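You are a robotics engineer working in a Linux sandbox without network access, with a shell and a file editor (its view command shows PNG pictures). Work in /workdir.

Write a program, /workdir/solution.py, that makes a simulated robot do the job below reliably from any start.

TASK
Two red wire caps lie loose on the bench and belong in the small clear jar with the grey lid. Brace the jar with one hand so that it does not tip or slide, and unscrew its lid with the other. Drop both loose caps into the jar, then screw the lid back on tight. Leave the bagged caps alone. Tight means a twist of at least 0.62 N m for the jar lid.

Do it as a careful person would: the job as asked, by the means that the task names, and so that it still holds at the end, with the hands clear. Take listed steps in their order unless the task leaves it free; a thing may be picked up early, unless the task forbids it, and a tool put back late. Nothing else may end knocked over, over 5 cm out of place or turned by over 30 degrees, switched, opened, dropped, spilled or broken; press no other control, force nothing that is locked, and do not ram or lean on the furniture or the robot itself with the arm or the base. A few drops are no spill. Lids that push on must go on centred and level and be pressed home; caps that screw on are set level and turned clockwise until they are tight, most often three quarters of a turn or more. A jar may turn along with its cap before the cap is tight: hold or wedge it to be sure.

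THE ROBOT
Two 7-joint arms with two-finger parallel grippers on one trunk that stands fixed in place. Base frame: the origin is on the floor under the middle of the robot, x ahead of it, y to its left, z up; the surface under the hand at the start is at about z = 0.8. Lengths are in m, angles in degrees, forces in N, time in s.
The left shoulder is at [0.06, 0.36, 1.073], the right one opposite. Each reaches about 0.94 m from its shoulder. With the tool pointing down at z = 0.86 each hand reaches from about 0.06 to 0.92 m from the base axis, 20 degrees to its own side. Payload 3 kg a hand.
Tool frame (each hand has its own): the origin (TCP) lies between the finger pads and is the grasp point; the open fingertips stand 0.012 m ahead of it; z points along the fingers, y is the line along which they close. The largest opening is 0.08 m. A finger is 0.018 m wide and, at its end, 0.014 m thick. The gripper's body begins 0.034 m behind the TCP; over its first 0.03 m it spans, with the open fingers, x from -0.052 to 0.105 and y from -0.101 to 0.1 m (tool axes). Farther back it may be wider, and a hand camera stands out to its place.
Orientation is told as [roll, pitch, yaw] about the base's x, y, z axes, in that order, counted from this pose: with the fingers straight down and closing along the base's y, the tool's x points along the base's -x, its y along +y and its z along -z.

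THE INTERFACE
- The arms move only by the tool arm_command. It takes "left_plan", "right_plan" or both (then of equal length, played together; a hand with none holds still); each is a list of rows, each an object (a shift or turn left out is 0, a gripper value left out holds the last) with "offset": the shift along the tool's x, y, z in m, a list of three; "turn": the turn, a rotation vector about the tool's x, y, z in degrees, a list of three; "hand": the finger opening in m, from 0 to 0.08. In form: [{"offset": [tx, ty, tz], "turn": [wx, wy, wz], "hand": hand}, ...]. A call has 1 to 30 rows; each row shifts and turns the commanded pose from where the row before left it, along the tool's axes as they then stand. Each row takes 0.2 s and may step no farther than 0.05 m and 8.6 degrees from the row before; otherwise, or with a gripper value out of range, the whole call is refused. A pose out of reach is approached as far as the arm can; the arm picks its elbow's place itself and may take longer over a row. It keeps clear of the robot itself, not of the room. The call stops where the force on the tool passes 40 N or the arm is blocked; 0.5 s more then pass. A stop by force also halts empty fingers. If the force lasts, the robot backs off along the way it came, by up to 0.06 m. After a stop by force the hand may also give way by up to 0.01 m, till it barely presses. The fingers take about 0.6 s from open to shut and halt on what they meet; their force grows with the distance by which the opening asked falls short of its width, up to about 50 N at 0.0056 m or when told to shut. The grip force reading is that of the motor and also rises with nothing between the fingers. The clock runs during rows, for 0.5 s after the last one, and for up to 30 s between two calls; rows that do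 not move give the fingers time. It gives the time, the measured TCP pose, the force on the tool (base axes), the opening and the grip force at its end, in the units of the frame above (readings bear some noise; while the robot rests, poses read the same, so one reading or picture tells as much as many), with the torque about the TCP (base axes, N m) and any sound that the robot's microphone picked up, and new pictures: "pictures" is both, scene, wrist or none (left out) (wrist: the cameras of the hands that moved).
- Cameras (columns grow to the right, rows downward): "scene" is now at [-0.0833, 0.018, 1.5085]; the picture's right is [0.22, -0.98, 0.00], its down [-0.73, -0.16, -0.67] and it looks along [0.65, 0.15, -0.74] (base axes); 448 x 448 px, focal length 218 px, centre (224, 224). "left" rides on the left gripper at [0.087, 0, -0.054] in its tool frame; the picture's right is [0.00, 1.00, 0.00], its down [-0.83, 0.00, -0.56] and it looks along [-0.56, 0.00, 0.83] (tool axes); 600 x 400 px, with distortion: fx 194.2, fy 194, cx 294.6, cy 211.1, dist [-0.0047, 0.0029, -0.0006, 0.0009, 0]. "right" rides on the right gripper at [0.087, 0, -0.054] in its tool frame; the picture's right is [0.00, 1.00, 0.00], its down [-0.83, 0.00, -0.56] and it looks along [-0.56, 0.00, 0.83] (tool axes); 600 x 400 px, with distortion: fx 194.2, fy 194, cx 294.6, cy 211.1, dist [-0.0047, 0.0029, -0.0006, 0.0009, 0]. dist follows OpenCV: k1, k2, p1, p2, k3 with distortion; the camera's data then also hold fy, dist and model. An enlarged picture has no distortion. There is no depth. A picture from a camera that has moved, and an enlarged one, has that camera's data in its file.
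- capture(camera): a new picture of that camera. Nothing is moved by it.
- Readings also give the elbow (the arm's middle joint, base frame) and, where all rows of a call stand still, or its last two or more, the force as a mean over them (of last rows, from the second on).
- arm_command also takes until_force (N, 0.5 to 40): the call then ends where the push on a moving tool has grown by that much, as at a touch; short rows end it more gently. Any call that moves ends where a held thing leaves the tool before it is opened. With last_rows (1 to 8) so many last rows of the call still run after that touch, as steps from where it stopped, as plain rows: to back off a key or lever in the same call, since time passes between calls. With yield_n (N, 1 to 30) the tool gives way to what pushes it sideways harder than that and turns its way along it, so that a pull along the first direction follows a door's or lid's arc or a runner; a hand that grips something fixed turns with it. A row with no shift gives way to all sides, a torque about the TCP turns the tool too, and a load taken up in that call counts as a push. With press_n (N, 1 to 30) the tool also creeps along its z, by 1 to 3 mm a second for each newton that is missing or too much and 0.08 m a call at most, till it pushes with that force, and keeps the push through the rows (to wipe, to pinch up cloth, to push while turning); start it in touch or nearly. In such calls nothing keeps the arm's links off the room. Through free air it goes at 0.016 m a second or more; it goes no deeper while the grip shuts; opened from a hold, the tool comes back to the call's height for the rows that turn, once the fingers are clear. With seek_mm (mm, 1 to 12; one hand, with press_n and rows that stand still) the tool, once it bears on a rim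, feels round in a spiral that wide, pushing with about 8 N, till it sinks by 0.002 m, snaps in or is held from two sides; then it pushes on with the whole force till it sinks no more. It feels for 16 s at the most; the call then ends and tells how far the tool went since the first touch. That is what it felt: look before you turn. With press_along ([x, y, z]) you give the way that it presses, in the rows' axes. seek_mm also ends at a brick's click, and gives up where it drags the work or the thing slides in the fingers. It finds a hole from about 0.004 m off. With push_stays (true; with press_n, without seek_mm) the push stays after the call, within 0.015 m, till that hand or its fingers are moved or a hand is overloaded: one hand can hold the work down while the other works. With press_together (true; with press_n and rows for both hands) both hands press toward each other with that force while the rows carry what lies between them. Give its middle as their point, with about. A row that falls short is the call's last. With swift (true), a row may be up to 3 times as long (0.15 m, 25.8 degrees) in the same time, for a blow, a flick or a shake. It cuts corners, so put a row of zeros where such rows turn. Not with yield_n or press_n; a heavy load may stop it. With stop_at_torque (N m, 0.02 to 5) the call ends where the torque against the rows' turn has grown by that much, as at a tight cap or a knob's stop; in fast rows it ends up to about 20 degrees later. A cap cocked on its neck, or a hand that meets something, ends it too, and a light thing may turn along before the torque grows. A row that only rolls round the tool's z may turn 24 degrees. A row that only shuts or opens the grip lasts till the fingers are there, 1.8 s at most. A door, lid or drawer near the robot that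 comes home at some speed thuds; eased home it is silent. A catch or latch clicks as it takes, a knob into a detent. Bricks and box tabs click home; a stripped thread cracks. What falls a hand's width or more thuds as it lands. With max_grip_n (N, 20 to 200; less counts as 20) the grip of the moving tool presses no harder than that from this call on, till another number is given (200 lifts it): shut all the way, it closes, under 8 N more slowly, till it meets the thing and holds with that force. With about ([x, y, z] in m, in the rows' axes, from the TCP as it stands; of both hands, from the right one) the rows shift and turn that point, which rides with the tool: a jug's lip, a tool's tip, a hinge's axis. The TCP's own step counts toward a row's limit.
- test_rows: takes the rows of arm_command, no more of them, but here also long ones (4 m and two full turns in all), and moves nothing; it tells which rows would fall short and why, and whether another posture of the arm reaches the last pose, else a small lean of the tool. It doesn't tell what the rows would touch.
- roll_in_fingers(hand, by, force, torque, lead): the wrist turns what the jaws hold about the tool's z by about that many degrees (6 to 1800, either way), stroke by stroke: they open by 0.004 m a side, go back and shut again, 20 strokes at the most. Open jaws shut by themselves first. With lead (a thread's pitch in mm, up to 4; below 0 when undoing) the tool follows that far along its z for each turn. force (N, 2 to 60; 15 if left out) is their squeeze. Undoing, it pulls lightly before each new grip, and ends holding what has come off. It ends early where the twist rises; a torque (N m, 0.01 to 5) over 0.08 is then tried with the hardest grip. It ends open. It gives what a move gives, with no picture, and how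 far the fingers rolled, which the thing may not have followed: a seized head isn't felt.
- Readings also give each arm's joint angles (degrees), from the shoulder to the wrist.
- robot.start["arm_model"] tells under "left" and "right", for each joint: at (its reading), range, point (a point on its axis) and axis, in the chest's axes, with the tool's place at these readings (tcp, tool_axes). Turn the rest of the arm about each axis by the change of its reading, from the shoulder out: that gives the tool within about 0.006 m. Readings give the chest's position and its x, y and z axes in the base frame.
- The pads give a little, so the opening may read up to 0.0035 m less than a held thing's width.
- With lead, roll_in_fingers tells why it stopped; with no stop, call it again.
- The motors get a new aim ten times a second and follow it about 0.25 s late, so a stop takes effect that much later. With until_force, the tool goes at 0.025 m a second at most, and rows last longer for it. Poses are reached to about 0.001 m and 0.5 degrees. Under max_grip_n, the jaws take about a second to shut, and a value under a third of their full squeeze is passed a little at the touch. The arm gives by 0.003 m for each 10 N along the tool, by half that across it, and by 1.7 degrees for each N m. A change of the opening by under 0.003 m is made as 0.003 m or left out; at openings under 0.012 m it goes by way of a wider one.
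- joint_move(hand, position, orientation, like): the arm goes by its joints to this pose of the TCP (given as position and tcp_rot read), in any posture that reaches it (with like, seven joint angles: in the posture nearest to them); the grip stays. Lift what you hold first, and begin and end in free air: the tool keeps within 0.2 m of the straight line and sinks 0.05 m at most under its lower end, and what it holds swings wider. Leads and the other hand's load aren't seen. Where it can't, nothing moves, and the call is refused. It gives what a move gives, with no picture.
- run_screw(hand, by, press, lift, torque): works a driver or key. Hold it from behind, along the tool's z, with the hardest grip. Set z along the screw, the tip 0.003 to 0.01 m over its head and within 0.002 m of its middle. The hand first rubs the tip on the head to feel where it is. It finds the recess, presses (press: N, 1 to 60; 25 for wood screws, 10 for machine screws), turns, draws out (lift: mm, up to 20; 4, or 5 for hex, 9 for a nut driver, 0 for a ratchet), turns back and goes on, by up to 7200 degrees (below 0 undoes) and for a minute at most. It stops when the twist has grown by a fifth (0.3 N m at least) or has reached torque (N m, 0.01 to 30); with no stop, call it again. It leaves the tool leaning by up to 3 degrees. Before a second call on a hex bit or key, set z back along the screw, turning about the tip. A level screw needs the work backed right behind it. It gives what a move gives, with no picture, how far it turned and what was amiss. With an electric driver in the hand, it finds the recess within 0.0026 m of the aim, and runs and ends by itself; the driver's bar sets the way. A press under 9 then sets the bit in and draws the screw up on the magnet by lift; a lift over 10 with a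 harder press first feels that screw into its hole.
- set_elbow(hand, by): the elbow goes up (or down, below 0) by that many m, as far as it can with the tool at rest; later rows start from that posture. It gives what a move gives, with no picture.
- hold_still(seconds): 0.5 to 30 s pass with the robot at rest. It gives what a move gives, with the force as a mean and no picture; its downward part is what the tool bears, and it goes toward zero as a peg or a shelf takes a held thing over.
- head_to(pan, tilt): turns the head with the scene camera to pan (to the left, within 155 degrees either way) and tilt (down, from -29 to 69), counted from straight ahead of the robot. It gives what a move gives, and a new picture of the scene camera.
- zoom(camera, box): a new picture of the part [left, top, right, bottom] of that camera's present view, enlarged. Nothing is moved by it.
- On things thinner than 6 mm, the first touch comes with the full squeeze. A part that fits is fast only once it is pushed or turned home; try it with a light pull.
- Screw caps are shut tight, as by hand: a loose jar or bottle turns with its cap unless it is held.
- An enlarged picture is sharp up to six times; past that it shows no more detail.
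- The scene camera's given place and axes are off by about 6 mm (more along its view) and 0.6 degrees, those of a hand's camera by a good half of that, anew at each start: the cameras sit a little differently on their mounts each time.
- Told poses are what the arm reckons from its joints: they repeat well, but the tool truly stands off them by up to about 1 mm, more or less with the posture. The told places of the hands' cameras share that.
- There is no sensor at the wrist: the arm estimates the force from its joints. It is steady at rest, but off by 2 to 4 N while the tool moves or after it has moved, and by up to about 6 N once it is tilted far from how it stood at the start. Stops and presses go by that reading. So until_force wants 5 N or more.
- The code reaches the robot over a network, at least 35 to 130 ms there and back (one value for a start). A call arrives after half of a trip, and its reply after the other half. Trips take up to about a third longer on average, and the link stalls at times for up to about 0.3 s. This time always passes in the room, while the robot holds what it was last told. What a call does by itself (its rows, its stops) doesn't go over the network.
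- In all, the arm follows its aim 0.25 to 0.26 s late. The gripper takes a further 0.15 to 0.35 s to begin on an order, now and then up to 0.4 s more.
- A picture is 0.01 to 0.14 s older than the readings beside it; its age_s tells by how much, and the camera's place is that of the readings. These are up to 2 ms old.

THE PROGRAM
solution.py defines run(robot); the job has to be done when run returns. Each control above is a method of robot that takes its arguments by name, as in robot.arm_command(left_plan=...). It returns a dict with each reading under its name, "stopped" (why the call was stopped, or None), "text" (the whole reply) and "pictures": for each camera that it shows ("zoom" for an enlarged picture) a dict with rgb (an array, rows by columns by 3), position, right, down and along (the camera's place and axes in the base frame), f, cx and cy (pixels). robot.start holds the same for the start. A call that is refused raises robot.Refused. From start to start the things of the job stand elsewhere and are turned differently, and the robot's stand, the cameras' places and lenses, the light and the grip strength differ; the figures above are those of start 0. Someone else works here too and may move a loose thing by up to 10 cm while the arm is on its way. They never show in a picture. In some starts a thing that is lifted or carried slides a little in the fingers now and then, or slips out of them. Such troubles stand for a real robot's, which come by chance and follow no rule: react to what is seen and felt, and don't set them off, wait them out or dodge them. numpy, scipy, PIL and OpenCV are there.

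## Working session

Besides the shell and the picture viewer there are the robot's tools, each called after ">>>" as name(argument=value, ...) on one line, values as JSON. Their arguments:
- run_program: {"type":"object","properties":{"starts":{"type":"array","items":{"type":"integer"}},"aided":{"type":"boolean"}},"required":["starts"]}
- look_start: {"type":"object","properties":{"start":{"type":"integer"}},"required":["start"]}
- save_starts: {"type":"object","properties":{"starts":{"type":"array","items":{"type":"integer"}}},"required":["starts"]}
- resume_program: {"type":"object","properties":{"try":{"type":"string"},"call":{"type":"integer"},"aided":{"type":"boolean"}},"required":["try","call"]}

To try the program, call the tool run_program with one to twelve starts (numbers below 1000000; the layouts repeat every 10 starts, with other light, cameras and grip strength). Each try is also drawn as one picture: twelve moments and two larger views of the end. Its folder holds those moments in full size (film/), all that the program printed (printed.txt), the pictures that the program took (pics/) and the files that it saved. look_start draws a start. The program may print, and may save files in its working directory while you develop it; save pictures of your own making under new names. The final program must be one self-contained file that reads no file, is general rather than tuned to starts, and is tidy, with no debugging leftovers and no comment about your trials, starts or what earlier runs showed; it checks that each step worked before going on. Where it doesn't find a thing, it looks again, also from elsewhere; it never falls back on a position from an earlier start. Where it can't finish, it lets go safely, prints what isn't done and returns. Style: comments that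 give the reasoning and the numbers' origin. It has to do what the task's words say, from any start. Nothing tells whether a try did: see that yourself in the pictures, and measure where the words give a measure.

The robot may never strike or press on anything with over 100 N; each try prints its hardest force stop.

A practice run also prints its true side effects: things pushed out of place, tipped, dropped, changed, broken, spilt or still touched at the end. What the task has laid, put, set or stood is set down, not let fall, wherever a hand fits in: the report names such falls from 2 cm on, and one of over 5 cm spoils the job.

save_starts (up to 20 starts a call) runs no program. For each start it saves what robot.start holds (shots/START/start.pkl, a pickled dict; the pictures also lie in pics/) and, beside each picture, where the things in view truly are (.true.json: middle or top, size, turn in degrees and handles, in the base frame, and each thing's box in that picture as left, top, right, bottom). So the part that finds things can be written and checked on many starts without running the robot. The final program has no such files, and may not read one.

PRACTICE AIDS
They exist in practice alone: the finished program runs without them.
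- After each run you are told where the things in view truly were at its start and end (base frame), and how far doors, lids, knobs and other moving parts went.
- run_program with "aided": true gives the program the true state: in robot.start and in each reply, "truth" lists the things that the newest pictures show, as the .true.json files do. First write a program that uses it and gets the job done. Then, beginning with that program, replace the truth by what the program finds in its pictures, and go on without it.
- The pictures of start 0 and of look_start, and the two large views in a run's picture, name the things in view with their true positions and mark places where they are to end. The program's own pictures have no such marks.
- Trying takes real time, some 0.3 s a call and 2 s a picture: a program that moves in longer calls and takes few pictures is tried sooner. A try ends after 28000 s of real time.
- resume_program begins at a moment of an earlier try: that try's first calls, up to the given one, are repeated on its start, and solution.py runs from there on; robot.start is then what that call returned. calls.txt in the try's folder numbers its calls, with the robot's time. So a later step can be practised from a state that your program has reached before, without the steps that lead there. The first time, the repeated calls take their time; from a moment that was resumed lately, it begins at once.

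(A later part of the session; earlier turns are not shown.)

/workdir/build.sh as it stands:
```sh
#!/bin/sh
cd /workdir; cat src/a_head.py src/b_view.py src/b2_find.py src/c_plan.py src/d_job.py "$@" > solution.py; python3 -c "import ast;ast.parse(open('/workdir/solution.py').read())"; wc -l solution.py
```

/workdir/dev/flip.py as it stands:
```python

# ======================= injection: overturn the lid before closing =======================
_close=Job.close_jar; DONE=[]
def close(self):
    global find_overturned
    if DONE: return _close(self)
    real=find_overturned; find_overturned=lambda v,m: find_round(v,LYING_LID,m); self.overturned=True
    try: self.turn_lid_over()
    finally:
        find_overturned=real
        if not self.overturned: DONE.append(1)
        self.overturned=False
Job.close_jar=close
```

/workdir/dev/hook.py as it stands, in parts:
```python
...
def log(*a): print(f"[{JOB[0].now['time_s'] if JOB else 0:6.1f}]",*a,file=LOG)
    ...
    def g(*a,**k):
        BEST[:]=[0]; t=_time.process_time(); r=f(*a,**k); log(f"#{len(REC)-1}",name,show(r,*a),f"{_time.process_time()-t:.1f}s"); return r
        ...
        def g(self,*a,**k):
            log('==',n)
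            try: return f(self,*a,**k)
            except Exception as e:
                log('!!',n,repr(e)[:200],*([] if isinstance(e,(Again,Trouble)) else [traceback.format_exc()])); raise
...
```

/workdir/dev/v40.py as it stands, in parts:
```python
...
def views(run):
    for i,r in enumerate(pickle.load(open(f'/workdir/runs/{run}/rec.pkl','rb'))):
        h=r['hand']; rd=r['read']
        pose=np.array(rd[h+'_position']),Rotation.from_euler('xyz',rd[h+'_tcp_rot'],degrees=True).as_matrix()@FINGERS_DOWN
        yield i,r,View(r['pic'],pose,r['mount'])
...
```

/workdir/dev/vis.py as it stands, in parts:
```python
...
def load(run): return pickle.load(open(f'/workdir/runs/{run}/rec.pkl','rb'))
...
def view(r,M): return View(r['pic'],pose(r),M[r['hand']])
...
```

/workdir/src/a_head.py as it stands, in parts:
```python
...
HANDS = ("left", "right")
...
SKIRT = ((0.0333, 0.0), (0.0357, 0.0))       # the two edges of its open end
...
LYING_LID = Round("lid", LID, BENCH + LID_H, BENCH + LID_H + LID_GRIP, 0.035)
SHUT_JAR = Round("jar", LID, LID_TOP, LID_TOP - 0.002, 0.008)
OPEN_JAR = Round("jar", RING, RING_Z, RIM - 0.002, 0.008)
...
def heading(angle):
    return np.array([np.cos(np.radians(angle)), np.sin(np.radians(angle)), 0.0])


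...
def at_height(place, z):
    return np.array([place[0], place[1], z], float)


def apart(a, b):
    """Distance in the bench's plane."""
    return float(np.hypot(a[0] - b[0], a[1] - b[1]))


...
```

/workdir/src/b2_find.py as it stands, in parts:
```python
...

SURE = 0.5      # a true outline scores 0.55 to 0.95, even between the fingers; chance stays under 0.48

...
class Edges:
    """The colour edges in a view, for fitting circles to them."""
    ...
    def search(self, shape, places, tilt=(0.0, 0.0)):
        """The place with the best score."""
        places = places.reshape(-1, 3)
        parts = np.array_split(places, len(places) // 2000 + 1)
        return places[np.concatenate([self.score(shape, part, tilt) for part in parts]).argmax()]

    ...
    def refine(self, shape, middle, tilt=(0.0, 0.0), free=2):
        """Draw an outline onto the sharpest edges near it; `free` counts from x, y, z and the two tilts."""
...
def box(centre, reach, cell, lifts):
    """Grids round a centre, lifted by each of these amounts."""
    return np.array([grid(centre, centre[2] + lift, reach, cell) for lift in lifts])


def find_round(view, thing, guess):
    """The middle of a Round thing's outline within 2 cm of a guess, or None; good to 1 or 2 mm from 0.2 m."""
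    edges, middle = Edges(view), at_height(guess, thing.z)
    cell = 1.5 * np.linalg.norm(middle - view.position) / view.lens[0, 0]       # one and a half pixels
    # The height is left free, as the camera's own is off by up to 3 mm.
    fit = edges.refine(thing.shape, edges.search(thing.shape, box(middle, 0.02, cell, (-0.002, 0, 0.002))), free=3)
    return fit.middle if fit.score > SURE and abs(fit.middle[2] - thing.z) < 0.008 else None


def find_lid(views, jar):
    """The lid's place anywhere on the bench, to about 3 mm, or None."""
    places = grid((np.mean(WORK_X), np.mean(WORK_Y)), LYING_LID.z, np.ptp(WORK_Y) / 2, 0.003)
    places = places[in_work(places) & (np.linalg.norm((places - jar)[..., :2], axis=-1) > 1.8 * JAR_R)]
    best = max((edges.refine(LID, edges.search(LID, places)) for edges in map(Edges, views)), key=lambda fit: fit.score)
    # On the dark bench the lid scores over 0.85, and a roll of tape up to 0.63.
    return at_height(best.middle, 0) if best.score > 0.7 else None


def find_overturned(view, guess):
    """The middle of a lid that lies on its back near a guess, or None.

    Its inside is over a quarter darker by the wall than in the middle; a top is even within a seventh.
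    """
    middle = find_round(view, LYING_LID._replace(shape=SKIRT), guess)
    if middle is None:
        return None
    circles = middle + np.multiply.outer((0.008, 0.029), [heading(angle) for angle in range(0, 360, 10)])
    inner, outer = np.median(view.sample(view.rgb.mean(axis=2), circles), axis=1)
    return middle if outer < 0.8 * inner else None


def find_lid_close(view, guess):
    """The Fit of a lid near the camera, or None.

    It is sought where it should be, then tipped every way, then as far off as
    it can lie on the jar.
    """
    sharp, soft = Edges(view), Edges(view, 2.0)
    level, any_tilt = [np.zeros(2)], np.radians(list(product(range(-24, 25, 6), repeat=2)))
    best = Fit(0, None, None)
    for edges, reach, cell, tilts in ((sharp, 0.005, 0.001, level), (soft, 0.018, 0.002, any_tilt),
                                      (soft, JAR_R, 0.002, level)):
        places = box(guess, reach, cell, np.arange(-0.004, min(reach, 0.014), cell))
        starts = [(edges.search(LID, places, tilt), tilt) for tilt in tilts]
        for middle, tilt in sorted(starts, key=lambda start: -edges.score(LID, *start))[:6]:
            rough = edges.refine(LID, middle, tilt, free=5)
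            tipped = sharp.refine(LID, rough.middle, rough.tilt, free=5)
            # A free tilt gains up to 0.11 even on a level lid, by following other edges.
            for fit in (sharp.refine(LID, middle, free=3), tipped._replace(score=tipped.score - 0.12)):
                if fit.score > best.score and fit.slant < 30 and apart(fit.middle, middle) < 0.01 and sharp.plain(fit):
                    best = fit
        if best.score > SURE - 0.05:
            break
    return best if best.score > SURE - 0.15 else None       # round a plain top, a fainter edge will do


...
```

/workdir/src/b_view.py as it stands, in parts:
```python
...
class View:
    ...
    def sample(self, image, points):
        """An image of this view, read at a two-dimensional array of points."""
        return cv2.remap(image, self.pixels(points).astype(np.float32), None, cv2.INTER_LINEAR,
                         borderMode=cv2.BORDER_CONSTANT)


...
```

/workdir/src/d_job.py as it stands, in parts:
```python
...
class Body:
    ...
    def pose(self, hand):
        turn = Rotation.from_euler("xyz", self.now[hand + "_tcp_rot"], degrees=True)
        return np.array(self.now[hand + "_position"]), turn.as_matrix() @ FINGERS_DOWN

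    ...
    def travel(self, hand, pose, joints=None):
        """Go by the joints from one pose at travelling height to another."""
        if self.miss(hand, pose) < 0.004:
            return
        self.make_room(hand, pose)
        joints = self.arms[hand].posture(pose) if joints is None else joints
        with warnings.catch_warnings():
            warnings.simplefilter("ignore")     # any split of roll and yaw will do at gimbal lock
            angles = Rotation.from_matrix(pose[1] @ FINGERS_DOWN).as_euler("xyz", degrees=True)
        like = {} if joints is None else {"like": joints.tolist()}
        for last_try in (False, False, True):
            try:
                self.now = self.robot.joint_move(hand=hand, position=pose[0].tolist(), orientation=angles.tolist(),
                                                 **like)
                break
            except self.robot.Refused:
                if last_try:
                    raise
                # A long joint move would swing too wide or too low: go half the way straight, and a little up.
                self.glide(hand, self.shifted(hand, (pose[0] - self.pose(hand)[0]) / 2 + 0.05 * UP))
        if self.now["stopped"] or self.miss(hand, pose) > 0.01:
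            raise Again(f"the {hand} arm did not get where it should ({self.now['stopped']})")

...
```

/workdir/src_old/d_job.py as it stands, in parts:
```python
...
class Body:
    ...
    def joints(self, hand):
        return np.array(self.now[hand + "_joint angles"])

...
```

```bash
cd /workdir && python3 - <<'E'
p='src/b2_find.py'; s=open(p).read()
old=s[s.index('def find_overturned('):s.index('def find_lid_close(')]
new='''def find_overturned(view, guess):
    """The middle of a lid that lies on its back near a guess, or None.

    Its rim is at least 1.4 times as bright as the shade just inside; on a top they differ by 5 % at most.
    """
    middle = find_round(view, LYING_LID._replace(shape=SKIRT), guess)
    if middle is None:
        return None
    radii, ways = (0.030, 0.033, 0.034, 0.035, 0.036), [heading(angle) for angle in range(0, 360, 10)]
    inside, *rim = view.sample(view.rgb.mean(axis=2), middle + np.multiply.outer(radii, ways))
    return middle if np.median(np.max(rim, axis=0) - 1.22 * inside) > 0 else None


'''
s=s.replace(old,new); open(p,'w').write(s)
E
./build.sh dev/hook.py dev/flip.py
```

```text
1615 solution.py
```

>>> run_program(starts=[185,183,184,187,189,3097], aided=true)

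```text
start 185: the program ran to its end; ended at 448 s after 314 calls; force stops 0; side effects: none; picture: runs/041_start185/film.png
truly, at the start (base frame, m): plastic jar middle [0.557, -0.05, 0.849], turned 88.0 degrees; wire cap middle [0.638, 0.232, 0.811], turned -162.0 degrees; wire cap middle [0.826, 0.193, 0.811], turned -27.0 degrees; cord hank middle [0.955, -0.209, 1.28], turned 90.0 degrees; cord hank middle [0.967, -0.334, 1.274], turned 90.0 degrees; cord hank middle [0.954, -0.101, 1.27], turned 90.0 degrees; jar lid middle [0.557, -0.05, 0.894], turned 88.0 degrees; cord hank middle [0.965, -0.502, 1.269], turned 90.0 degrees; cord hank middle [0.955, 0.005, 1.273], turned 90.0 degrees
truly, at the end (base frame, m): plastic jar middle [0.56, -0.056, 0.849], turned 86.0 degrees; wire cap middle [0.553, -0.062, 0.833], turned 145.0 degrees; wire cap middle [0.57, -0.038, 0.83], turned -18.0 degrees; jar lid middle [0.56, -0.056, 0.895], turned 168.0 degrees
Looking again, since the lid lies the other way up.
Both caps are in the jar, and its lid is tight.
t 448.1 cpu 22

start 183: the program ran to its end; ended at 470 s after 312 calls; force stops 0; side effects: none; picture: runs/041_start183/film.png
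truly, at the start (base frame, m): plastic jar middle [0.53, -0.042, 0.849], turned -158.0 degrees; wire cap middle [0.613, 0.215, 0.811], turned -125.0 degrees; wire cap middle [0.659, 0.3, 0.811], turned 80.0 degrees; jar lid middle [0.53, -0.042, 0.894], turned -158.0 degrees; cord hank middle [1.005, -0.158, 1.28], turned 90.0 degrees; cord hank middle [1.018, -0.283, 1.274], turned 90.0 degrees; cord hank middle [1.004, -0.051, 1.27], turned 90.0 degrees
truly, at the end (base frame, m): plastic jar middle [0.531, -0.04, 0.849], turned -163.0 degrees; wire cap middle [0.51, -0.038, 0.832], turned -118.0 degrees; wire cap middle [0.52, -0.05, 0.832], turned 113.0 degrees; jar lid middle [0.531, -0.04, 0.895], turned -86.0 degrees
Looking again, since the lid lies the other way up.
Both caps are in the jar, and its lid is tight.
t 469.9 cpu 23

start 184: the program ran to its end; ended at 455 s after 323 calls; force stops 0; side effects: none; picture: runs/041_start184/film.png
truly, at the start (base frame, m): plastic jar middle [0.465, 0.017, 0.849], turned 93.0 degrees; wire cap middle [0.627, 0.116, 0.811], turned 7.0 degrees; wire cap middle [0.719, 0.089, 0.811], turned 101.0 degrees; jar lid middle [0.465, 0.017, 0.894], turned 93.0 degrees
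truly, at the end (base frame, m): plastic jar middle [0.468, 0.017, 0.849], turned 96.0 degrees; wire cap middle [0.472, 0.006, 0.835], turned 19.0 degrees; wire cap middle [0.459, 0.033, 0.833], turned 40.0 degrees; jar lid middle [0.468, 0.017, 0.895], turned 172.0 degrees
Looking again, since the cap is not where it was.
Looking again, since the lid lies the other way up.
Both caps are in the jar, and its lid is tight.
t 454.9 cpu 24

start 187: the program ran to its end; ended at 476 s after 324 calls; force stops 0; side effects: none; picture: runs/041_start187/film.png
truly, at the start (base frame, m): plastic jar middle [0.76, 0.103, 0.849], turned -157.0 degrees; wire cap middle [0.65, 0.321, 0.811], turned 48.0 degrees; wire cap middle [0.578, 0.175, 0.811], turned -11.0 degrees; jar lid middle [0.76, 0.103, 0.894], turned -157.0 degrees
truly, at the end (base frame, m): plastic jar middle [0.761, 0.103, 0.849], turned -157.0 degrees; wire cap middle [0.745, 0.101, 0.831], turned 77.0 degrees; wire cap middle [0.748, 0.087, 0.833], turned -42.0 degrees; jar lid middle [0.761, 0.103, 0.895], turned -72.0 degrees
Looking again, since the lid lies the other way up.
Both caps are in the jar, and its lid is tight.
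t 475.5 cpu 27

start 189: the program ran to its end; ended at 444 s after 312 calls; force stops 0; side effects: none; picture: runs/041_start189/film.png
truly, at the start (base frame, m): plastic jar middle [0.551, -0.059, 0.849], turned 10.0 degrees; wire cap middle [0.777, 0.163, 0.811], turned -53.0 degrees; wire cap middle [0.563, 0.063, 0.811], turned 58.0 degrees; jar lid middle [0.551, -0.059, 0.894], turned 10.0 degrees; cord hank middle [1.005, -0.208, 1.28], turned 90.0 degrees
truly, at the end (base frame, m): plastic jar middle [0.552, -0.059, 0.849], turned 10.0 degrees; wire cap middle [0.567, -0.063, 0.831], turned -115.0 degrees; wire cap middle [0.566, -0.044, 0.831], turned -81.0 degrees; jar lid middle [0.552, -0.059, 0.895], turned 96.0 degrees
Looking again, since the lid lies the other way up.
Both caps are in the jar, and its lid is tight.
t 443.7 cpu 22

start 3097: the program ran to its end; ended at 485 s after 326 calls; force stops 0; side effects: none; picture: runs/041_start3097/film.png
truly, at the start (base frame, m): plastic jar middle [0.76, 0.103, 0.849], turned -157.0 degrees; wire cap middle [0.65, 0.321, 0.811], turned 48.0 degrees; wire cap middle [0.578, 0.175, 0.811], turned -11.0 degrees; cord hank middle [1.055, -0.158, 1.28], turned 90.0 degrees; jar lid middle [0.76, 0.103, 0.894], turned -157.0 degrees; cord hank middle [1.054, -0.051, 1.27], turned 90.0 degrees; cord hank middle [1.068, -0.283, 1.274], turned 90.0 degrees
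truly, at the end (base frame, m): plastic jar middle [0.761, 0.104, 0.849], turned -157.0 degrees; wire cap middle [0.776, 0.105, 0.833], turned 142.0 degrees; wire cap middle [0.749, 0.093, 0.832], turned -45.0 degrees; jar lid middle [0.761, 0.104, 0.895], turned -82.0 degrees
Looking again, since the lid lies the other way up.
Both caps are in the jar, and its lid is tight.
t 485.1 cpu 25
```

```bash
cd /workdir && cat > dev/a1.py <<'E'
import re,glob,numpy as np,collections
D=collections.defaultdict(list)
for p in sorted(glob.glob('/workdir/runs/0*/log.txt')):
    run=p.split('/')[-2]
    if int(run[:3])<19: continue
    prev=''
    for l in open(p):
        m=re.search(r'#(\d+) find_round (\S+) (\w+) (None|\(.*?float64\((\S+?)\)\)) sc (\S+)',l)
        if m:
            k=f'round {m[2]} {m[3]}'
            if m[4]=='None': D[k+' NONE'].append((float(m[6]),run,m[1]))
            else:
                D[k+' score'].append((float(m[6]),run,m[1])); D[k+' dz'].append((float(m[5]),run,m[1]))
        m=re.search(r'#(\d+) find_lid_close .* h (\S+) sl (\S+) sc (\S+) n (\d+)',l)
        if m:
            D['close score'].append((float(m[4]),run,m[1])); D['close slant'].append((float(m[3]),run,m[1]))
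            if float(m[2])<8: D['close h(seated)'].append((float(m[2]),run,m[1]))
        if 'find_lid_close None' in l: D['close NONE'].append((0,run,l[:20]))
        m=re.search(r'#(\d+) find_lid .* sc \[(.*?)\]',l)
        if m: D['lid best'].append((max(map(float,m[2].split())),run,m[1]))
        if 'fit_mount None' in l: D['mount NONE'].append((0,run,''))
        m=re.search(r'grip (\w+) \w+  \[.*?\] (\S+) F',l)
        if m: D['grip '+m[1]].append((float(m[2]),run,''))
        m=re.search(r'#(\d+) find_jar .*err \[(.*?)\]',l)
        if m: D['jar err'].append((round(float(np.hypot(*map(float,m[2].split()))),1),run,m[1]))
for k in sorted(D):
    s=sorted(D[k]); print(f'{k:32}',len(s),np.percentile([x[0] for x in s],[0,1,5,50,95,99,100]).round(4),s[0][1:],s[-1][1:])
E
python3 dev/a1.py
```

```text
close NONE                       39 [0. 0. 0. 0. 0. 0. 0.] ('025_start163', '[ 279.0] #45 find_li') ('041_start3097', '[ 306.9] #49 find_li')
close h(seated)                  506 [-0.9   -0.5   -0.175  1.5    3.     3.3    3.6  ] ('040_start160', '76') ('040_start185', '20')
close score                      592 [0.43   0.4791 0.54   0.66   0.8145 0.85   0.91  ] ('040_start180', '73') ('041_start189', '16')
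close slant                      592 [0.  0.  0.  0.  0.  0.  1.9] ('020_start143', '16') ('041_start184', '20')
grip brace                       127 [0.0688 0.0688 0.0688 0.0702 0.0708 0.0708 0.0709] ('026_start162', '') ('040_start188', '')
grip grip_cap                    98 [0.0076 0.0082 0.0086 0.009  0.0094 0.0095 0.0096] ('033_start3005', '') ('033_start3026', '')
grip pick_up                     154 [0.0696 0.0698 0.07   0.0707 0.0713 0.0714 0.0714] ('026_start165', '') ('041_start3097', '')
grip take_over                   56 [0.0698 0.0699 0.0699 0.071  0.0714 0.0715 0.0716] ('025_start163', '') ('026_start160', '')
grip tighten                     181 [0.0697 0.0698 0.07   0.0707 0.0712 0.0713 0.0713] ('040_start181', '') ('041_start184', '')
grip unscrew                     235 [0.0699 0.0699 0.07   0.0707 0.0713 0.0714 0.0714] ('020_start152', '') ('041_start3097', '')
jar err                          538 [ 0.1    0.2    0.585  2.7   12.    12.7   13.1  ] ('026_start161', '72') ('025_start167', '57')
lid best                         327 [0.73   0.7526 0.81   0.96   0.98   0.98   0.99  ] ('041_start189', '47') ('027_start170', '56')
round align jar dz               127 [-1.4   -1.274 -0.9   -0.3    0.37   2.132  3.   ] ('026_start164', '14') ('020_start152', '41')
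round align jar score            127 [0.66  0.673 0.78  0.85  0.92  0.93  0.94 ] ('040_start180', '14') ('033_start3058', '14')
round brace jar dz               381 [-2.2  -1.74 -1.4  -0.4   0.6   2.62  3.  ] ('026_start164', '57') ('020_start152', '40')
round brace jar score            381 [0.59  0.638 0.71  0.81  0.93  0.95  0.95 ] ('027_start170', '43') ('041_start3097', '11')
round g jar dz                   221 [-3.   -2.54 -1.4  -0.1   2.5   2.8   3.5 ] ('020_start147', '34') ('033_start3011', '42')
round g jar score                221 [0.67  0.72  0.75  0.82  0.92  0.938 0.95 ] ('040_start180', '29') ('026_start160', '15')
round g lid dz                   200 [-7.7   -6.903 -6.1    0.7    2.105  2.906  3.8  ] ('027_start171', '39') ('040_start181', '67')
round g lid score                200 [0.57   0.5898 0.65   0.86   0.97   0.98   0.99  ] ('033_start3024', '39') ('040_start161', '39')
round locate lid dz              66 [-2.1   -2.035 -1.275  0.35   1.375  1.77   1.9  ] ('040_start182', '39') ('027_start170', '33')
round locate lid score           66 [0.93   0.9365 0.95   0.97   0.98   0.98   0.98  ] ('040_start180', '42') ('041_start3097', '37')
round pick_up jar dz             20 [-2.6   -2.543 -2.315  0.4    0.9    0.9    0.9  ] ('040_start182', '10') ('033_start3022', '55')
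round pick_up jar score          20 [0.55   0.5614 0.607  0.885  0.95   0.95   0.95  ] ('040_start182', '81') ('033_start3072', '10')
round pick_up lid NONE           7 [0.45   0.4812 0.606  0.98   0.99   0.99   0.99  ] ('026_start169', '38') ('026_start164', '48')
round pick_up lid dz             204 [-8.    -6.294 -4.1    0.3    1.1    1.497  1.8  ] ('026_start160', '59') ('033_start3011', '43')
round pick_up lid score          204 [0.83   0.8406 0.8915 0.96   0.98   0.99   0.99  ] ('033_start3024', '40') ('026_start164', '52')
```

```bash
cd /workdir && grep -h 'find_round pick_up jar' runs/0[1-4]*/log.txt | sed -E 's/np.float64//; s/array//' | sort -t' ' -k1 | awk '{print}' | grep -o '#[0-9]*\|sc [0-9.]*\|err \[[^]]*\]\|None' | paste -sd' ' | sed 's/ #/\n#/g' | sort -k3 | head -14; grep -l 'find_round pick_up jar.* sc 0.[56]' runs/*/log.txt; cat > dev/v50.py <<'E'
exec(open('/workdir/dev/v40.py').read().split("if __name__")[0])
import re,glob
tiles=[]
for pat,n in ((r'#(\d+) find_round pick_up jar.* sc 0\.[56]',6),(r'#(\d+) find_lid_close .* sc 0\.4',6)):
  k=0
  for p in sorted(glob.glob('/workdir/runs/0[1-4]*/log.txt'))[::-1]:
    idx=[int(x) for x in re.findall(pat,open(p).read())][:2]
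    if idx and k<n:
        for i,r,v in views(p.split('/')[-2]):
            if i in idx and k<n: k+=1; print(p,i,r['tag']); tiles.append(cv2.resize(v.rgb[60:400,100:500].astype(np.uint8),(400,340)))
while len(tiles)%3: tiles.append(0*tiles[0])
Image.fromarray(np.vstack([np.hstack(tiles[k:k+3]) for k in range(0,len(tiles),3)])).save('/workdir/dev/o.png')
E
python3 dev/v50.py
```

```text
#81 sc 0.55 err [-0.6  0.4]
#11 sc 0.61 err [0.6 0.6]
#88 sc 0.66 err [ 0.3 -0. ]
#53 sc 0.66 err [0.2 0.3]
#54 sc 0.67 err [0.6 1.1]
#11 sc 0.71 err [0.5 0.1]
#11 sc 0.72 err [0.6 0.9]
#60 sc 0.73 err [0.7 0.7]
#35 sc 0.75 err [ 0.6 -0.2]
#11 sc 0.75 err [0.1 0.7]
#59 sc 0.76 err [-0.  -0.2]
#11 sc 0.77 err [0.1 0.3]
#36 sc 0.78 err [-0.1 -0.7]
#59 sc 0.79 err [-0.3 -1.3]
runs/011_start2/log.txt
runs/014_start102/log.txt
runs/026_start162/log.txt
runs/040_start182/log.txt
/workdir/runs/040_start182/log.txt 11 locate<pick_up
/workdir/runs/040_start182/log.txt 81 locate<pick_up
/workdir/runs/026_start162/log.txt 88 locate<pick_up
/workdir/runs/014_start102/log.txt 54 locate<pick_up
/workdir/runs/011_start2/log.txt 53 locate<pick_up
/workdir/runs/040_start186/log.txt 65 see_lid<surround_lid
/workdir/runs/040_start180/log.txt 73 see_lid<surround_lid
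/workdir/runs/040_start180/log.txt 74 see_lid<surround_lid
/workdir/runs/027_start166/log.txt 72 see_lid<tighten
/workdir/runs/026_start166/log.txt 84 see_lid<tighten
/workdir/runs/014_start124/log.txt 16 see_lid<surround_lid
```

View /workdir/dev/o.png

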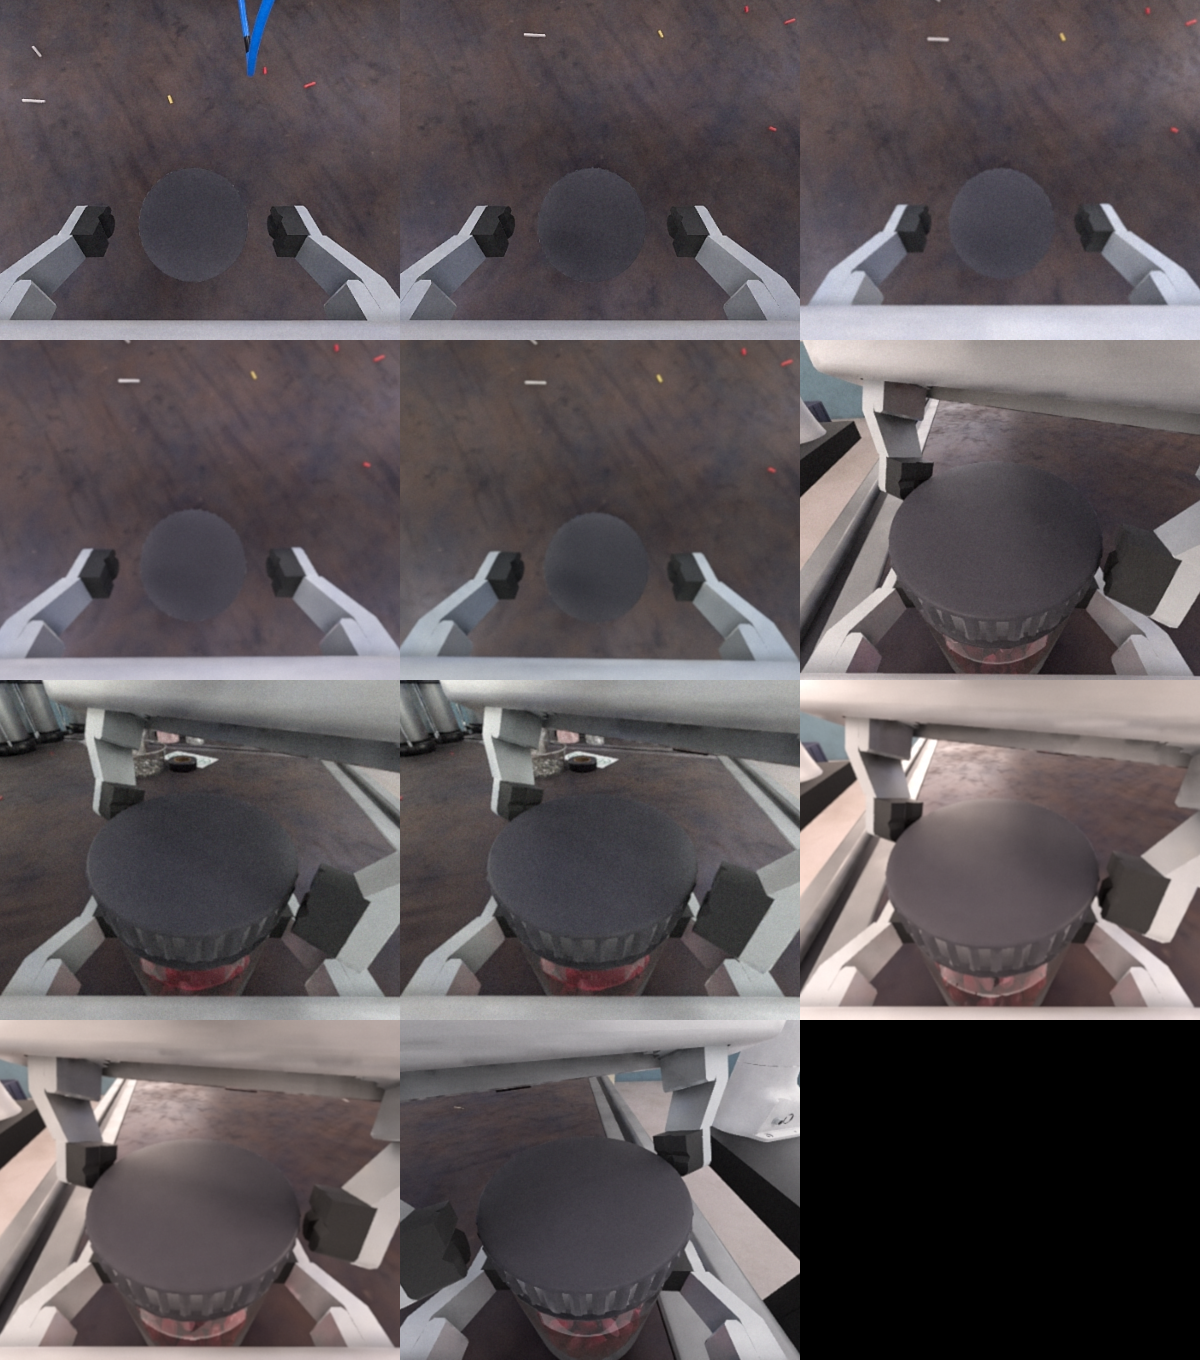

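```bash
cd /workdir && cat > dev/v51.py <<'E'
exec(open('/workdir/dev/v40.py').read().split("if __name__")[0])
import glob,os
from multiprocessing import Pool
def fr(view,thing,guess,blur):
    edges, middle = Edges(view,blur), at_height(guess, thing.z)
    cell = 1.5 * np.linalg.norm(middle - view.position) / view.lens[0, 0]
    fit = edges.refine(thing.shape, edges.search(thing.shape, box(middle, 0.02, cell, (-0.002, 0, 0.002))), free=3)
    return fit
def one(run):
    rng=np.random.default_rng(abs(hash(run))%1000); out=[]
    for i,r,v in views(run):
        t=r['tag']
        if not (t.startswith('locate<') or t.startswith('fetch_cap') or t.startswith('align')): continue
        T={x['name']:x for x in r['truth']}
        if 'jar lid' in T and t.startswith('locate<pick_up') and T['jar lid']['centre'][2]<.82 and apart(T['jar lid']['centre'],v.pose[0])<.02:
            if T['jar lid']['tilt']>90: continue
            thing,c,k=LYING_LID,T['jar lid']['centre'],'lid'
        elif 'plastic jar' in T:
            thing,c=(OPEN_JAR if r['open'] else SHUT_JAR),T['plastic jar']['centre']; k=t.split('<')[1 if t.startswith('locate') else 0]+('-open' if r['open'] else '-shut')
            if t.startswith('locate<pick_up') and apart(c,v.pose[0])>.02: continue
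        else: continue
        if rng.random()>(1 if k=='pick_up-shut' else .3): continue
        c=np.array(c); a=rng.uniform(0,360); wrong=c+rng.uniform(.035,.09)*heading(a)
        base=v.rgb.copy()
        for extra in (0,5):
            v.rgb=np.clip(base+extra*rng.normal(size=base.shape).astype(np.float32),0,255)
            for blur in (1.,2.):
                f=fr(v,thing,c+np.r_[rng.normal(0,.003,2),0],blur); g=fr(v,thing,wrong,blur)
                out.append((k,extra,blur,f.score,apart(f.middle,c)*1000,g.score if apart(g.middle,c)>.006 and abs(g.middle[2]-thing.z)<.008 else 0,run,i))
    return out
runs=[os.path.basename(p) for p in sorted(glob.glob('/workdir/runs/0*')) if os.path.exists(p+'/rec.pkl') and int(os.path.basename(p)[:3]) in(14,16,20,26,33,40,41)]
with Pool(2) as p: O=sum(p.map(one,runs,1),[])
pickle.dump(O,open('/workdir/dev/O51.pkl','wb'))
for k in sorted({o[0] for o in O}):
    for extra in (0,5):
        for blur in (1.,2.):
            a=np.array([o[3:6] for o in O if o[:3]==(k,extra,blur)])
            print(f'{k:16}',extra,blur,len(a),'true',np.percentile(a[:,0],[0,5,50]).round(2),'err',np.percentile(a[:,1],[50,100]).round(1),'false',np.percentile(a[:,2],[50,95,100]).round(2))
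E
OMP_NUM_THREADS=1 timeout 570 python3 dev/v51.py
```

```text
align-open       0 1.0 34 true [0.74 0.77 0.84] err [1.  5.1] false [0.21 0.38 0.39]
align-open       0 2.0 34 true [0.68 0.7  0.81] err [1.8 5.2] false [0.19 0.32 0.34]
align-open       5 1.0 34 true [0.69 0.71 0.77] err [1.  5.1] false [0.16 0.32 0.33]
align-open       5 2.0 34 true [0.66 0.68 0.8 ] err [1.8 5.2] false [0.16 0.33 0.34]
align-shut       0 1.0 23 true [0.78 0.79 0.9 ] err [0.6 2.3] false [0.2  0.37 0.47]
align-shut       0 2.0 23 true [0.73 0.76 0.88] err [0.6 2.6] false [0.21 0.4  0.43]
align-shut       5 1.0 23 true [0.6  0.67 0.82] err [0.6 2.2] false [0.16 0.3  0.33]
align-shut       5 2.0 23 true [0.66 0.68 0.84] err [0.7 2.5] false [0.18 0.38 0.41]
brace-open       0 1.0 81 true [0.7  0.72 0.79] err [0.8 5.1] false [0.21 0.38 0.53]
brace-open       0 2.0 81 true [0.45 0.55 0.7 ] err [1.  5.8] false [0.21 0.42 0.59]
brace-open       5 1.0 81 true [0.56 0.63 0.7 ] err [0.8 5.1] false [0.15 0.28 0.45]
brace-open       5 2.0 81 true [0.39 0.52 0.66] err [1.  6.5] false [0.2  0.37 0.57]
brace-shut       0 1.0 57 true [0.7  0.78 0.89] err [0.8 4.9] false [0.25 0.45 0.61]
brace-shut       0 2.0 57 true [0.63 0.71 0.86] err [0.8 4.8] false [0.26 0.41 0.64]
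brace-shut       5 1.0 57 true [0.6  0.68 0.78] err [0.8 5.1] false [0.19 0.33 0.54]
brace-shut       5 2.0 57 true [0.61 0.66 0.82] err [0.9 4.8] false [0.23 0.36 0.61]
fetch_cap-open   0 1.0 35 true [0.67 0.74 0.82] err [0.6 1.5] false [0.16 0.28 0.32]
fetch_cap-open   0 2.0 35 true [0.56 0.63 0.72] err [0.9 3. ] false [0.17 0.32 0.43]
fetch_cap-open   5 1.0 35 true [0.54 0.61 0.73] err [0.6 1.5] false [0.11 0.21 0.27]
fetch_cap-open   5 2.0 35 true [0.49 0.57 0.68] err [0.9 2.6] false [0.12 0.29 0.39]
lid              0 1.0 77 true [0.89 0.92 0.96] err [0.7 2. ] false [0.17 0.36 0.38]
lid              0 2.0 77 true [0.83 0.92 0.97] err [0.9 2.5] false [0.22 0.37 0.47]
lid              5 1.0 77 true [0.78 0.81 0.91] err [0.7 2.1] false [0.12 0.24 0.3 ]
lid              5 2.0 77 true [0.81 0.88 0.95] err [0.9 2.4] false [0.18 0.33 0.46]
pick_up-shut     0 1.0 32 true [0.55 0.64 0.89] err [0.7 1.3] false [0.15 0.23 0.26]
pick_up-shut     0 2.0 32 true [0.63 0.67 0.9 ] err [0.7 1.3] false [0.15 0.24 0.29]
pick_up-shut     5 1.0 32 true [0.4  0.46 0.77] err [0.7 1.3] false [0.1  0.2  0.22]
pick_up-shut     5 2.0 32 true [0.55 0.6  0.86] err [0.7 1.3] false [0.13 0.23 0.27]
```

```bash
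cd /workdir && python3 - <<'E'
p='src/b2_find.py'; s=open(p).read()
old=s[s.index('    edges, middle = Edges(view), at_height(guess, thing.z)'):s.index('def find_lid(views')]
new='''    middle = at_height(guess, thing.z)
    cell = 1.5 * np.linalg.norm(middle - view.position) / view.lens[0, 0]       # one and a half pixels
    for blur in (1.0, 2.0):     # in the hand's shade, a grainy picture needs more smoothing
        edges = Edges(view, blur)
        # The height is left free, as the camera's own is off by up to 3 mm.
        fit = edges.refine(thing.shape, edges.search(thing.shape, box(middle, 0.02, cell, (-0.002, 0, 0.002))), free=3)
        if fit.score > SURE and abs(fit.middle[2] - thing.z) < 0.008:
            return fit.middle
    return None


'''
s=s.replace(old,new); open(p,'w').write(s)
E
cat > dev/v52.py <<'E'
exec(open('/workdir/dev/v40.py').read().split("if __name__")[0])
import glob,os,re
from multiprocessing import Pool
def sigma(rgb):
    return 1.48*np.median(np.abs(cv2.filter2D(rgb[...,1],-1,np.array([[1,-2,1],[-2,4,-2],[1,-2,1]],np.float32))))/6
def one(run):
    rng=np.random.default_rng(1); out=[]
    sc={int(a):float(b) for a,b in re.findall(r'#(\d+) find_lid_close .* sc (\S+) n',open(f'/workdir/runs/{run}/log.txt').read())}
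    for i,r,v in views(run):
        if sc.get(i,1)>0.56: continue
        L=[x for x in r['truth'] if x['name']=='jar lid']
        if not L: continue
        top=np.array(L[0]['centre'])+[0,0,.00675]; base=v.rgb.copy(); res=[]
        for extra in (2,3,5):
            v.rgb=np.clip(base+extra*rng.normal(size=base.shape).astype(np.float32),0,255)
            f=find_lid_close(v,top+[.001,-.001,-.001]); res.append(None if f is None else (round(f.score,2),round(apart(f.middle,top)*1000,1),round(float(f.middle[2]-top[2])*1000,1),round(float(f.slant),1)))
        out.append((sc[i],round(float(sigma(base)),1),run,i,res))
    return out
runs=[os.path.basename(p) for p in sorted(glob.glob('/workdir/runs/0*')) if os.path.exists(p+'/rec.pkl') and int(os.path.basename(p)[:3]) in(14,16,20,26,33,40,41)]
with Pool(2) as p: O=sum(p.map(one,runs,1),[])
for o in sorted(O,key=lambda o:o[0])[:24]: print(o)
print(len(O),[sum(o[4][k] is None for o in O) for k in range(3)])
S=[sigma(np.asarray(pickle.load(open(d+'/start.pkl','rb'))['pictures'][h]['rgb'],np.float32)) for d in glob.glob('/workdir/shots/*') for h in HANDS]
print(np.percentile(S,[0,25,50,75,90,97,100]).round(1))
E
OMP_NUM_THREADS=1 timeout 570 python3 dev/v52.py
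```

```text
(0.43, 1.2, '040_start180', 73, [(0.4, 0.2, -0.6, 0.0), (0.38, 0.2, -0.6, 0.0), None])
(0.43, 1.2, '040_start180', 74, [(0.43, 0.6, -0.3, 0.0), (0.39, 0.6, -0.3, 0.0), None])
(0.44, 0.5, '026_start166', 84, [(0.45, 0.5, -1.1, 0.0), (0.42, 0.5, -1.1, 0.0), (0.36, 0.6, -0.7, 0.0)])
(0.45, 1.2, '040_start180', 76, [(0.41, 0.5, -0.7, 0.0), (0.39, 0.5, -0.8, 0.0), None])
(0.47, 1.0, '040_start186', 65, [(0.55, 0.4, -0.5, 0.0), (0.54, 0.4, -0.5, 0.0), (0.49, 0.5, -0.4, 0.0)])
(0.48, 1.2, '040_start180', 75, [(0.45, 0.4, -0.1, 0.0), (0.44, 0.1, -0.3, 0.0), (0.37, 0.5, 0.1, 0.0)])
(0.49, 0.7, '014_start123', 43, [(0.48, 0.9, -0.1, 0.0), (0.45, 0.9, -0.1, 0.0), (0.41, 0.3, -0.6, 0.0)])
(0.49, 0.7, '014_start124', 16, [(0.46, 0.4, 0.2, 0.0), (0.47, 0.6, 0.5, 0.0), (0.43, 0.9, 0.1, 0.0)])
(0.5, 0.5, '016_start147', 28, [(0.47, 0.9, -0.2, 0.0), (0.49, 0.5, -0.3, 0.0), (0.4, 0.6, -0.1, 0.0)])
(0.5, 0.5, '016_start147', 48, [(0.54, 2.8, -0.0, 0.0), (0.5, 2.4, 0.1, 0.0), (0.49, 7.4, -0.9, 0.0)])
(0.5, 1.0, '033_start3060', 46, [(0.46, 1.2, -0.3, 0.0), (0.46, 1.2, -0.4, 0.0), (0.41, 1.2, -0.4, 0.0)])
(0.51, 1.0, '020_start152', 55, [(0.46, 4.9, 2.4, 0.0), (0.44, 5.2, 2.6, 0.0), (0.39, 4.9, 2.4, 0.0)])
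(0.51, 0.7, '033_start3007', 46, [(0.55, 0.5, -0.1, 0.0), (0.5, 0.5, -0.2, 0.0), (0.43, 0.6, -0.2, 0.0)])
(0.51, 0.7, '041_start184', 18, [(0.48, 0.5, -0.8, 0.0), (0.47, 0.7, -0.5, 0.0), (0.45, 1.3, -1.2, 0.0)])
(0.52, 1.0, '016_start141', 47, [(0.5, 1.1, -1.8, 0.0), (0.48, 1.1, -1.8, 0.0), (0.43, 1.5, -2.1, 0.0)])
(0.52, 1.0, '016_start141', 50, [(0.51, 0.6, -2.1, 0.0), (0.49, 0.5, -2.2, 0.0), (0.45, 0.6, -2.1, 0.0)])
(0.52, 1.0, '016_start146', 19, [(0.49, 0.4, -0.5, 0.7), (0.46, 0.6, -0.5, 0.0), (0.44, 0.6, -0.5, 0.0)])
(0.52, 0.5, '016_start148', 17, [(0.46, 0.2, -0.2, 0.0), (0.5, 1.6, -0.8, 0.0), (0.37, 0.4, -0.3, 0.0)])
(0.52, 1.0, '016_start152', 26, [(0.56, 5.7, 2.9, 0.0), (0.54, 5.7, 2.8, 0.0), (0.5, 5.7, 2.9, 0.0)])
(0.52, 0.5, '026_start166', 82, [(0.53, 0.7, -0.7, 0.0), (0.47, 0.8, -0.7, 0.0), (0.41, 0.5, -0.3, 0.0)])
(0.52, 0.7, '033_start3005', 51, [(0.48, 0.7, 0.2, 0.0), (0.45, 0.7, 0.2, 0.0), (0.4, 0.7, 0.2, 0.0)])
(0.52, 0.7, '041_start184', 19, [(0.6, 2.0, -0.2, 0.0), (0.58, 2.0, -0.2, 0.0), (0.48, 2.0, -0.3, 0.0)])
(0.53, 0.7, '014_start121', 58, [(0.51, 1.1, -0.8, 0.0), (0.46, 1.2, -0.8, 0.0), (0.42, 1.2, -0.8, 0.0)])
(0.53, 0.7, '014_start123', 44, [(0.5, 0.7, 0.2, 0.0), (0.43, 1.0, 0.4, 0.0), (0.41, 0.9, 0.3, 0.0)])
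66 [0, 0, 3]
[0.5 0.5 0.7 1.  1.2 1.2 1.5]
```

```bash
cd /workdir && sed -i 's/even between the fingers; chance stays under 0.48/even between the fingers; the bench stays under 0.48/' src/b2_find.py && python3 - <<'E'
p='src/d_job.py'; s=open(p).read()
old=s[s.index('        like = {} if joints is None'):s.index('            except self.robot.Refused:\n                if last_try')]
new='''        aim = {"hand": hand, "position": pose[0].tolist(), "orientation": angles.tolist()}
        if joints is not None:
            aim["like"] = joints.tolist()
        for last_try in (False, False, True):
            try:
                self.now = self.robot.joint_move(**aim)
                break
'''
s=s.replace(old,new); open(p,'w').write(s)
E
./build.sh; awk 'length>120{print FILENAME": "FNR": "length}' solution.py; python3 -m pyflakes solution.py 2>&1 | head; grep -n -i 'truth\|start [0-9]\|trial\|earlier run\|open(\|pickle\|debug\|TODO' solution.py; python3 - <<'E'
import ast,re
s=open('/workdir/solution.py').read(); t=ast.parse(s)
names=[n.name for n in ast.walk(t) if isinstance(n,(ast.FunctionDef,ast.ClassDef))]+[x.id for n in t.body if isinstance(n,ast.Assign) for tg in n.targets for x in ast.walk(tg) if isinstance(x,ast.Name)]
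print([n for n in names if len(re.findall(r'\b'+n+r'\b',s))<2])
E
diff final_v1.py solution.py
```

```text
1538 solution.py
python3.13: No module named pyflakes
[]
7c7,9
< their own mounting error against the grain of the bench.
---
> their own mounting error against the grain of the bench. After each step, and
> after any setback, they look again and the next step is chosen by what they
> show: a cap that has slipped is fetched anew, a lid on its back is turned over.
48a51
> SKIRT = ((0.0333, 0.0), (0.0357, 0.0))       # the two edges of its open end
433c436
< SURE = 0.5      # a true outline scores 0.55 to 0.95, even between the fingers; chance stays under 0.48
---
> SURE = 0.5      # a true outline scores 0.55 to 0.95, even between the fingers; the bench stays under 0.48
511c514
<     edges, middle = Edges(view), at_height(guess, thing.z)
---
>     middle = at_height(guess, thing.z)
513,515c516,522
<     # The height is left free, as the camera's own is off by up to 3 mm.
<     fit = edges.refine(thing.shape, edges.search(thing.shape, box(middle, 0.02, cell, (-0.002, 0, 0.002))), free=3)
<     return fit.middle if fit.score > SURE and abs(fit.middle[2] - thing.z) < 0.008 else None
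---
>     for blur in (1.0, 2.0):     # in the hand's shade, a grainy picture needs more smoothing
>         edges = Edges(view, blur)
>         # The height is left free, as the camera's own is off by up to 3 mm.
>         fit = edges.refine(thing.shape, edges.search(thing.shape, box(middle, 0.02, cell, (-0.002, 0, 0.002))), free=3)
>         if fit.score > SURE and abs(fit.middle[2] - thing.z) < 0.008:
>             return fit.middle
>     return None
526a534,546
> def find_overturned(view, guess):
>     """The middle of a lid that lies on its back near a guess, or None.
> 
>     Its rim is at least 1.4 times as bright as the shade just inside; on a top they differ by 5 % at most.
>     """
>     middle = find_round(view, LYING_LID._replace(shape=SKIRT), guess)
>     if middle is None:
>         return None
>     radii, ways = (0.030, 0.033, 0.034, 0.035, 0.036), [heading(angle) for angle in range(0, 360, 10)]
>     inside, *rim = view.sample(view.rgb.mean(axis=2), middle + np.multiply.outer(radii, ways))
>     return middle if np.median(np.max(rim, axis=0) - 1.22 * inside) > 0 else None
> 
> 
571,572c591,595
< def find_jar(views):
<     """The jar's place to about 5 mm, or None. The heap of caps in it shows 25 to 33 square cm."""
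---
> def find_jar(views, least=0.0018):
>     """The jar's place to about 5 mm, or None.
> 
>     The heap of caps in it shows 20 to 31 square cm. Where the lid hides more of it, it is misplaced.
>     """
576c599
<     return at_height(place, 0) if area > 0.0018 else None
---
>     return at_height(place, 0) if area > least else None
762c785
< def plan_shift(arms, thing, start, end, posts):
---
> def plan_shift(arms, thing, start, end, posts, leans=(0, -30, -45, -60)):
770c793
<         for rotation in leaning(bearing(arm.shoulder, start), (0, -30, -45, -60)):
---
>         for rotation in leaning(bearing(arm.shoulder, start), leans):
777a801,815
> def plan_turnover(arms, place, posts):
>     """An upright Reach of each hand for a lid at this place; None unless both have one."""
>     reaches = [plan_shift({hand: arms[hand]}, LYING_LID, place, place, posts, leans=[0]) for hand in HANDS]
>     return reaches if all(reaches) else None
> 
> 
> # To pass the lid on, the hands face each other, level and well over the jar.
> GIVING = np.array([0.60, 0.0, BENCH + 0.30]), from_above(90, -90)
> 
> 
> def taking(gap):
>     """The right hand this far short of the lid in the left one, rolled so that their fingers cross."""
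>     return GIVING[0] - (0, LID_H + 2 * LID_GRIP + gap, 0), from_above(-90, -90) @ spin(UP, -90)
> 
> 
824a863,869
>     def make_room(self, hand, *poses):
>         """Send the other hand out to its side if it rests within 0.3 of these poses; each is 0.2 wide."""
>         other = OTHER[hand]
>         position, rotation = resting = lookout(other, *LOOKOUTS[0])
>         if self.miss(other, resting) < 0.02 and any(apart(pose[0], position) < 0.3 for pose in poses):
>             self.glide(other, (position + (-0.05, 0.24 * SIDE[other], 0.03), rotation), pace=0.05)
> 
826a872
>         self.make_room(hand, *poses)
853a900
>         self.make_room(hand, pose)
858,859c905,916
<         like = {} if joints is None else {"like": joints.tolist()}
<         self.now = self.robot.joint_move(hand=hand, position=pose[0].tolist(), orientation=angles.tolist(), **like)
---
>         aim = {"hand": hand, "position": pose[0].tolist(), "orientation": angles.tolist()}
>         if joints is not None:
>             aim["like"] = joints.tolist()
>         for last_try in (False, False, True):
>             try:
>                 self.now = self.robot.joint_move(**aim)
>                 break
>             except self.robot.Refused:
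>                 if last_try:
>                     raise
>                 # A long joint move would swing too wide or too low: go half the way straight, and a little up.
>                 self.glide(hand, self.shifted(hand, (pose[0] - self.pose(hand)[0]) / 2 + 0.05 * UP))
946a1004
>         self.overturned = False     # a lid that has slipped may land on its back
978a1037,1041
>     def spots_near(self, place):
>         """Free spots for the Round thing at this place, the nearest of each rank first."""
>         spots = [spot for spot in grid(MIDDLE, 0, 0.24, 0.04).reshape(-1, 3) if apart(spot, place) > 0.05]
>         return self.free(sorted(spots, key=lambda spot: apart(spot, place)), but=place)
> 
1002c1065,1067
<         seen = find_round(self.look(hand), thing, place)
---
>         view = self.look(hand)
>         inside = find_overturned(view, place) if thing is LYING_LID else None
>         seen = find_round(view, thing, place) if inside is None else inside
1004a1070,1072
>         if thing is LYING_LID and self.overturned != (inside is not None):
>             self.overturned = not self.overturned
>             raise Again("the lid lies the other way up")
1041c1109,1111
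<         raise Trouble(f"the {thing.name} cannot be brought where it is needed")
---
>         if thing is not LYING_LID:
>             raise Trouble("the jar cannot be brought where it is needed")
>         self.move_jar()     # it stands in the lid's way
1049,1050d1118
<         spots = [spot for spot in grid(MIDDLE, 0, 0.24, 0.04).reshape(-1, 3) if apart(spot, self.jar) > 0.05]
<         spots.sort(key=lambda spot: apart(spot, self.jar))
1052c1120
<                    (spot for spot in self.free(spots, but=self.jar)
---
>                    (spot for spot in self.spots_near(self.jar)
1065a1134,1178
>     def take_over(self):
>         """With the right hand, take the lid that the left one holds out."""
>         gap = 0.06
>         self.move("right", taking(gap))
>         view, (position, rotation) = self.look("right"), self.pose("right")
>         view.pose = (LYING_LID.grip + gap) * UP, FINGERS_DOWN       # as if the lid lay under it on the bench
>         view.mount(self.mounts["right"])
>         seen = find_round(view, LYING_LID, (0, 0))
>         if seen is None:
>             raise Again("the lid is not in the left hand")
>         position = position + rotation @ FINGERS_DOWN @ (seen + LID_GRIP * UP - view.pose[0])
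>         self.move("right", (position - 0.025 * rotation[:, 2], rotation), within=0.001)
>         self.creep("right", (position, rotation))
>         self.grip("right", "lid")
>         self.release("left")
> 
>     def turn_lid_over(self):
>         """Pass the lid from one hand to the other, which lays it back with its other side up."""
>         posts = self.posts(but=self.lid)
>         reaches = plan_turnover(self.arms, self.lid, posts)
>         if reaches is None:
>             spots = self.spots_near(self.lid)
>             self.shift(LYING_LID, self.lid, (spot for spot in spots if plan_turnover(self.arms, spot, posts)))
>             return
>         place = self.pick_up(LYING_LID, self.lid, reaches[0])
>         ways = {hand: [(at_height(place, z), rotation) for z in (LYING_LID.grip, TRAVEL_Z)]
>                 for hand, rotation, _ in reaches}
>         self.carry("left", ways["left"][1])
>         self.trails["left"] = ways["left"]
>         self.travel("left", GIVING)
>         self.travel("right", taking(0.14))
>         try:
>             self.take_over()
>         except Again:
>             self.release("right")
>             raise
>         finally:
>             self.glide("right", taking(0.14))
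>         self.trails["right"], (down, up), self.overturned = ways["right"], ways["right"], False
>         self.rest("left")
>         self.travel("right", up, reaches[1].joints)
>         self.move("right", (down[0] + 0.012 * UP, down[1]), pace=0.02)
>         self.set_down("right", down)
>         self.rest("right")
> 
1082c1195,1196
<         rough = find_jar([self.look(hand)])         # from the side, the heap seems 1 cm nearer than it is
---
>         # From the side the heap shows a quarter less, and seems 1 cm nearer than it is.
>         rough = find_jar([self.look(hand)], least=0.0012)
1111c1225,1227
<         self.glide(hand, self.shifted(hand, -0.075 * heading(self.hold.yaw)), pace=0.015)
---
>         # Drawn straight back, a pad can drag the jar round; lifted a little first, it comes free.
>         self.glide(hand, *(self.shifted(hand, 0.01 * UP - back * heading(self.hold.yaw)) for back in (0.001, 0.075)),
>                    pace=0.015)
1362c1478
<             return self.close_jar
---
>             return self.turn_lid_over if self.overturned else self.close_jar
1388c1504
<         for _ in range(20):     # with no setback it takes 5 rounds, or 7 if the jar has to be moved
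---
>         for _ in range(24):     # with no setback it takes 5 rounds, or 7 if the jar has to be moved
```

```bash
cd /workdir && cp solution.py final_v2.py && cp -r src src_bak_v2 && md5sum solution.py
```

```text
4dd52fda5aaa89598dc45eb98a9dfb48  solution.py
```

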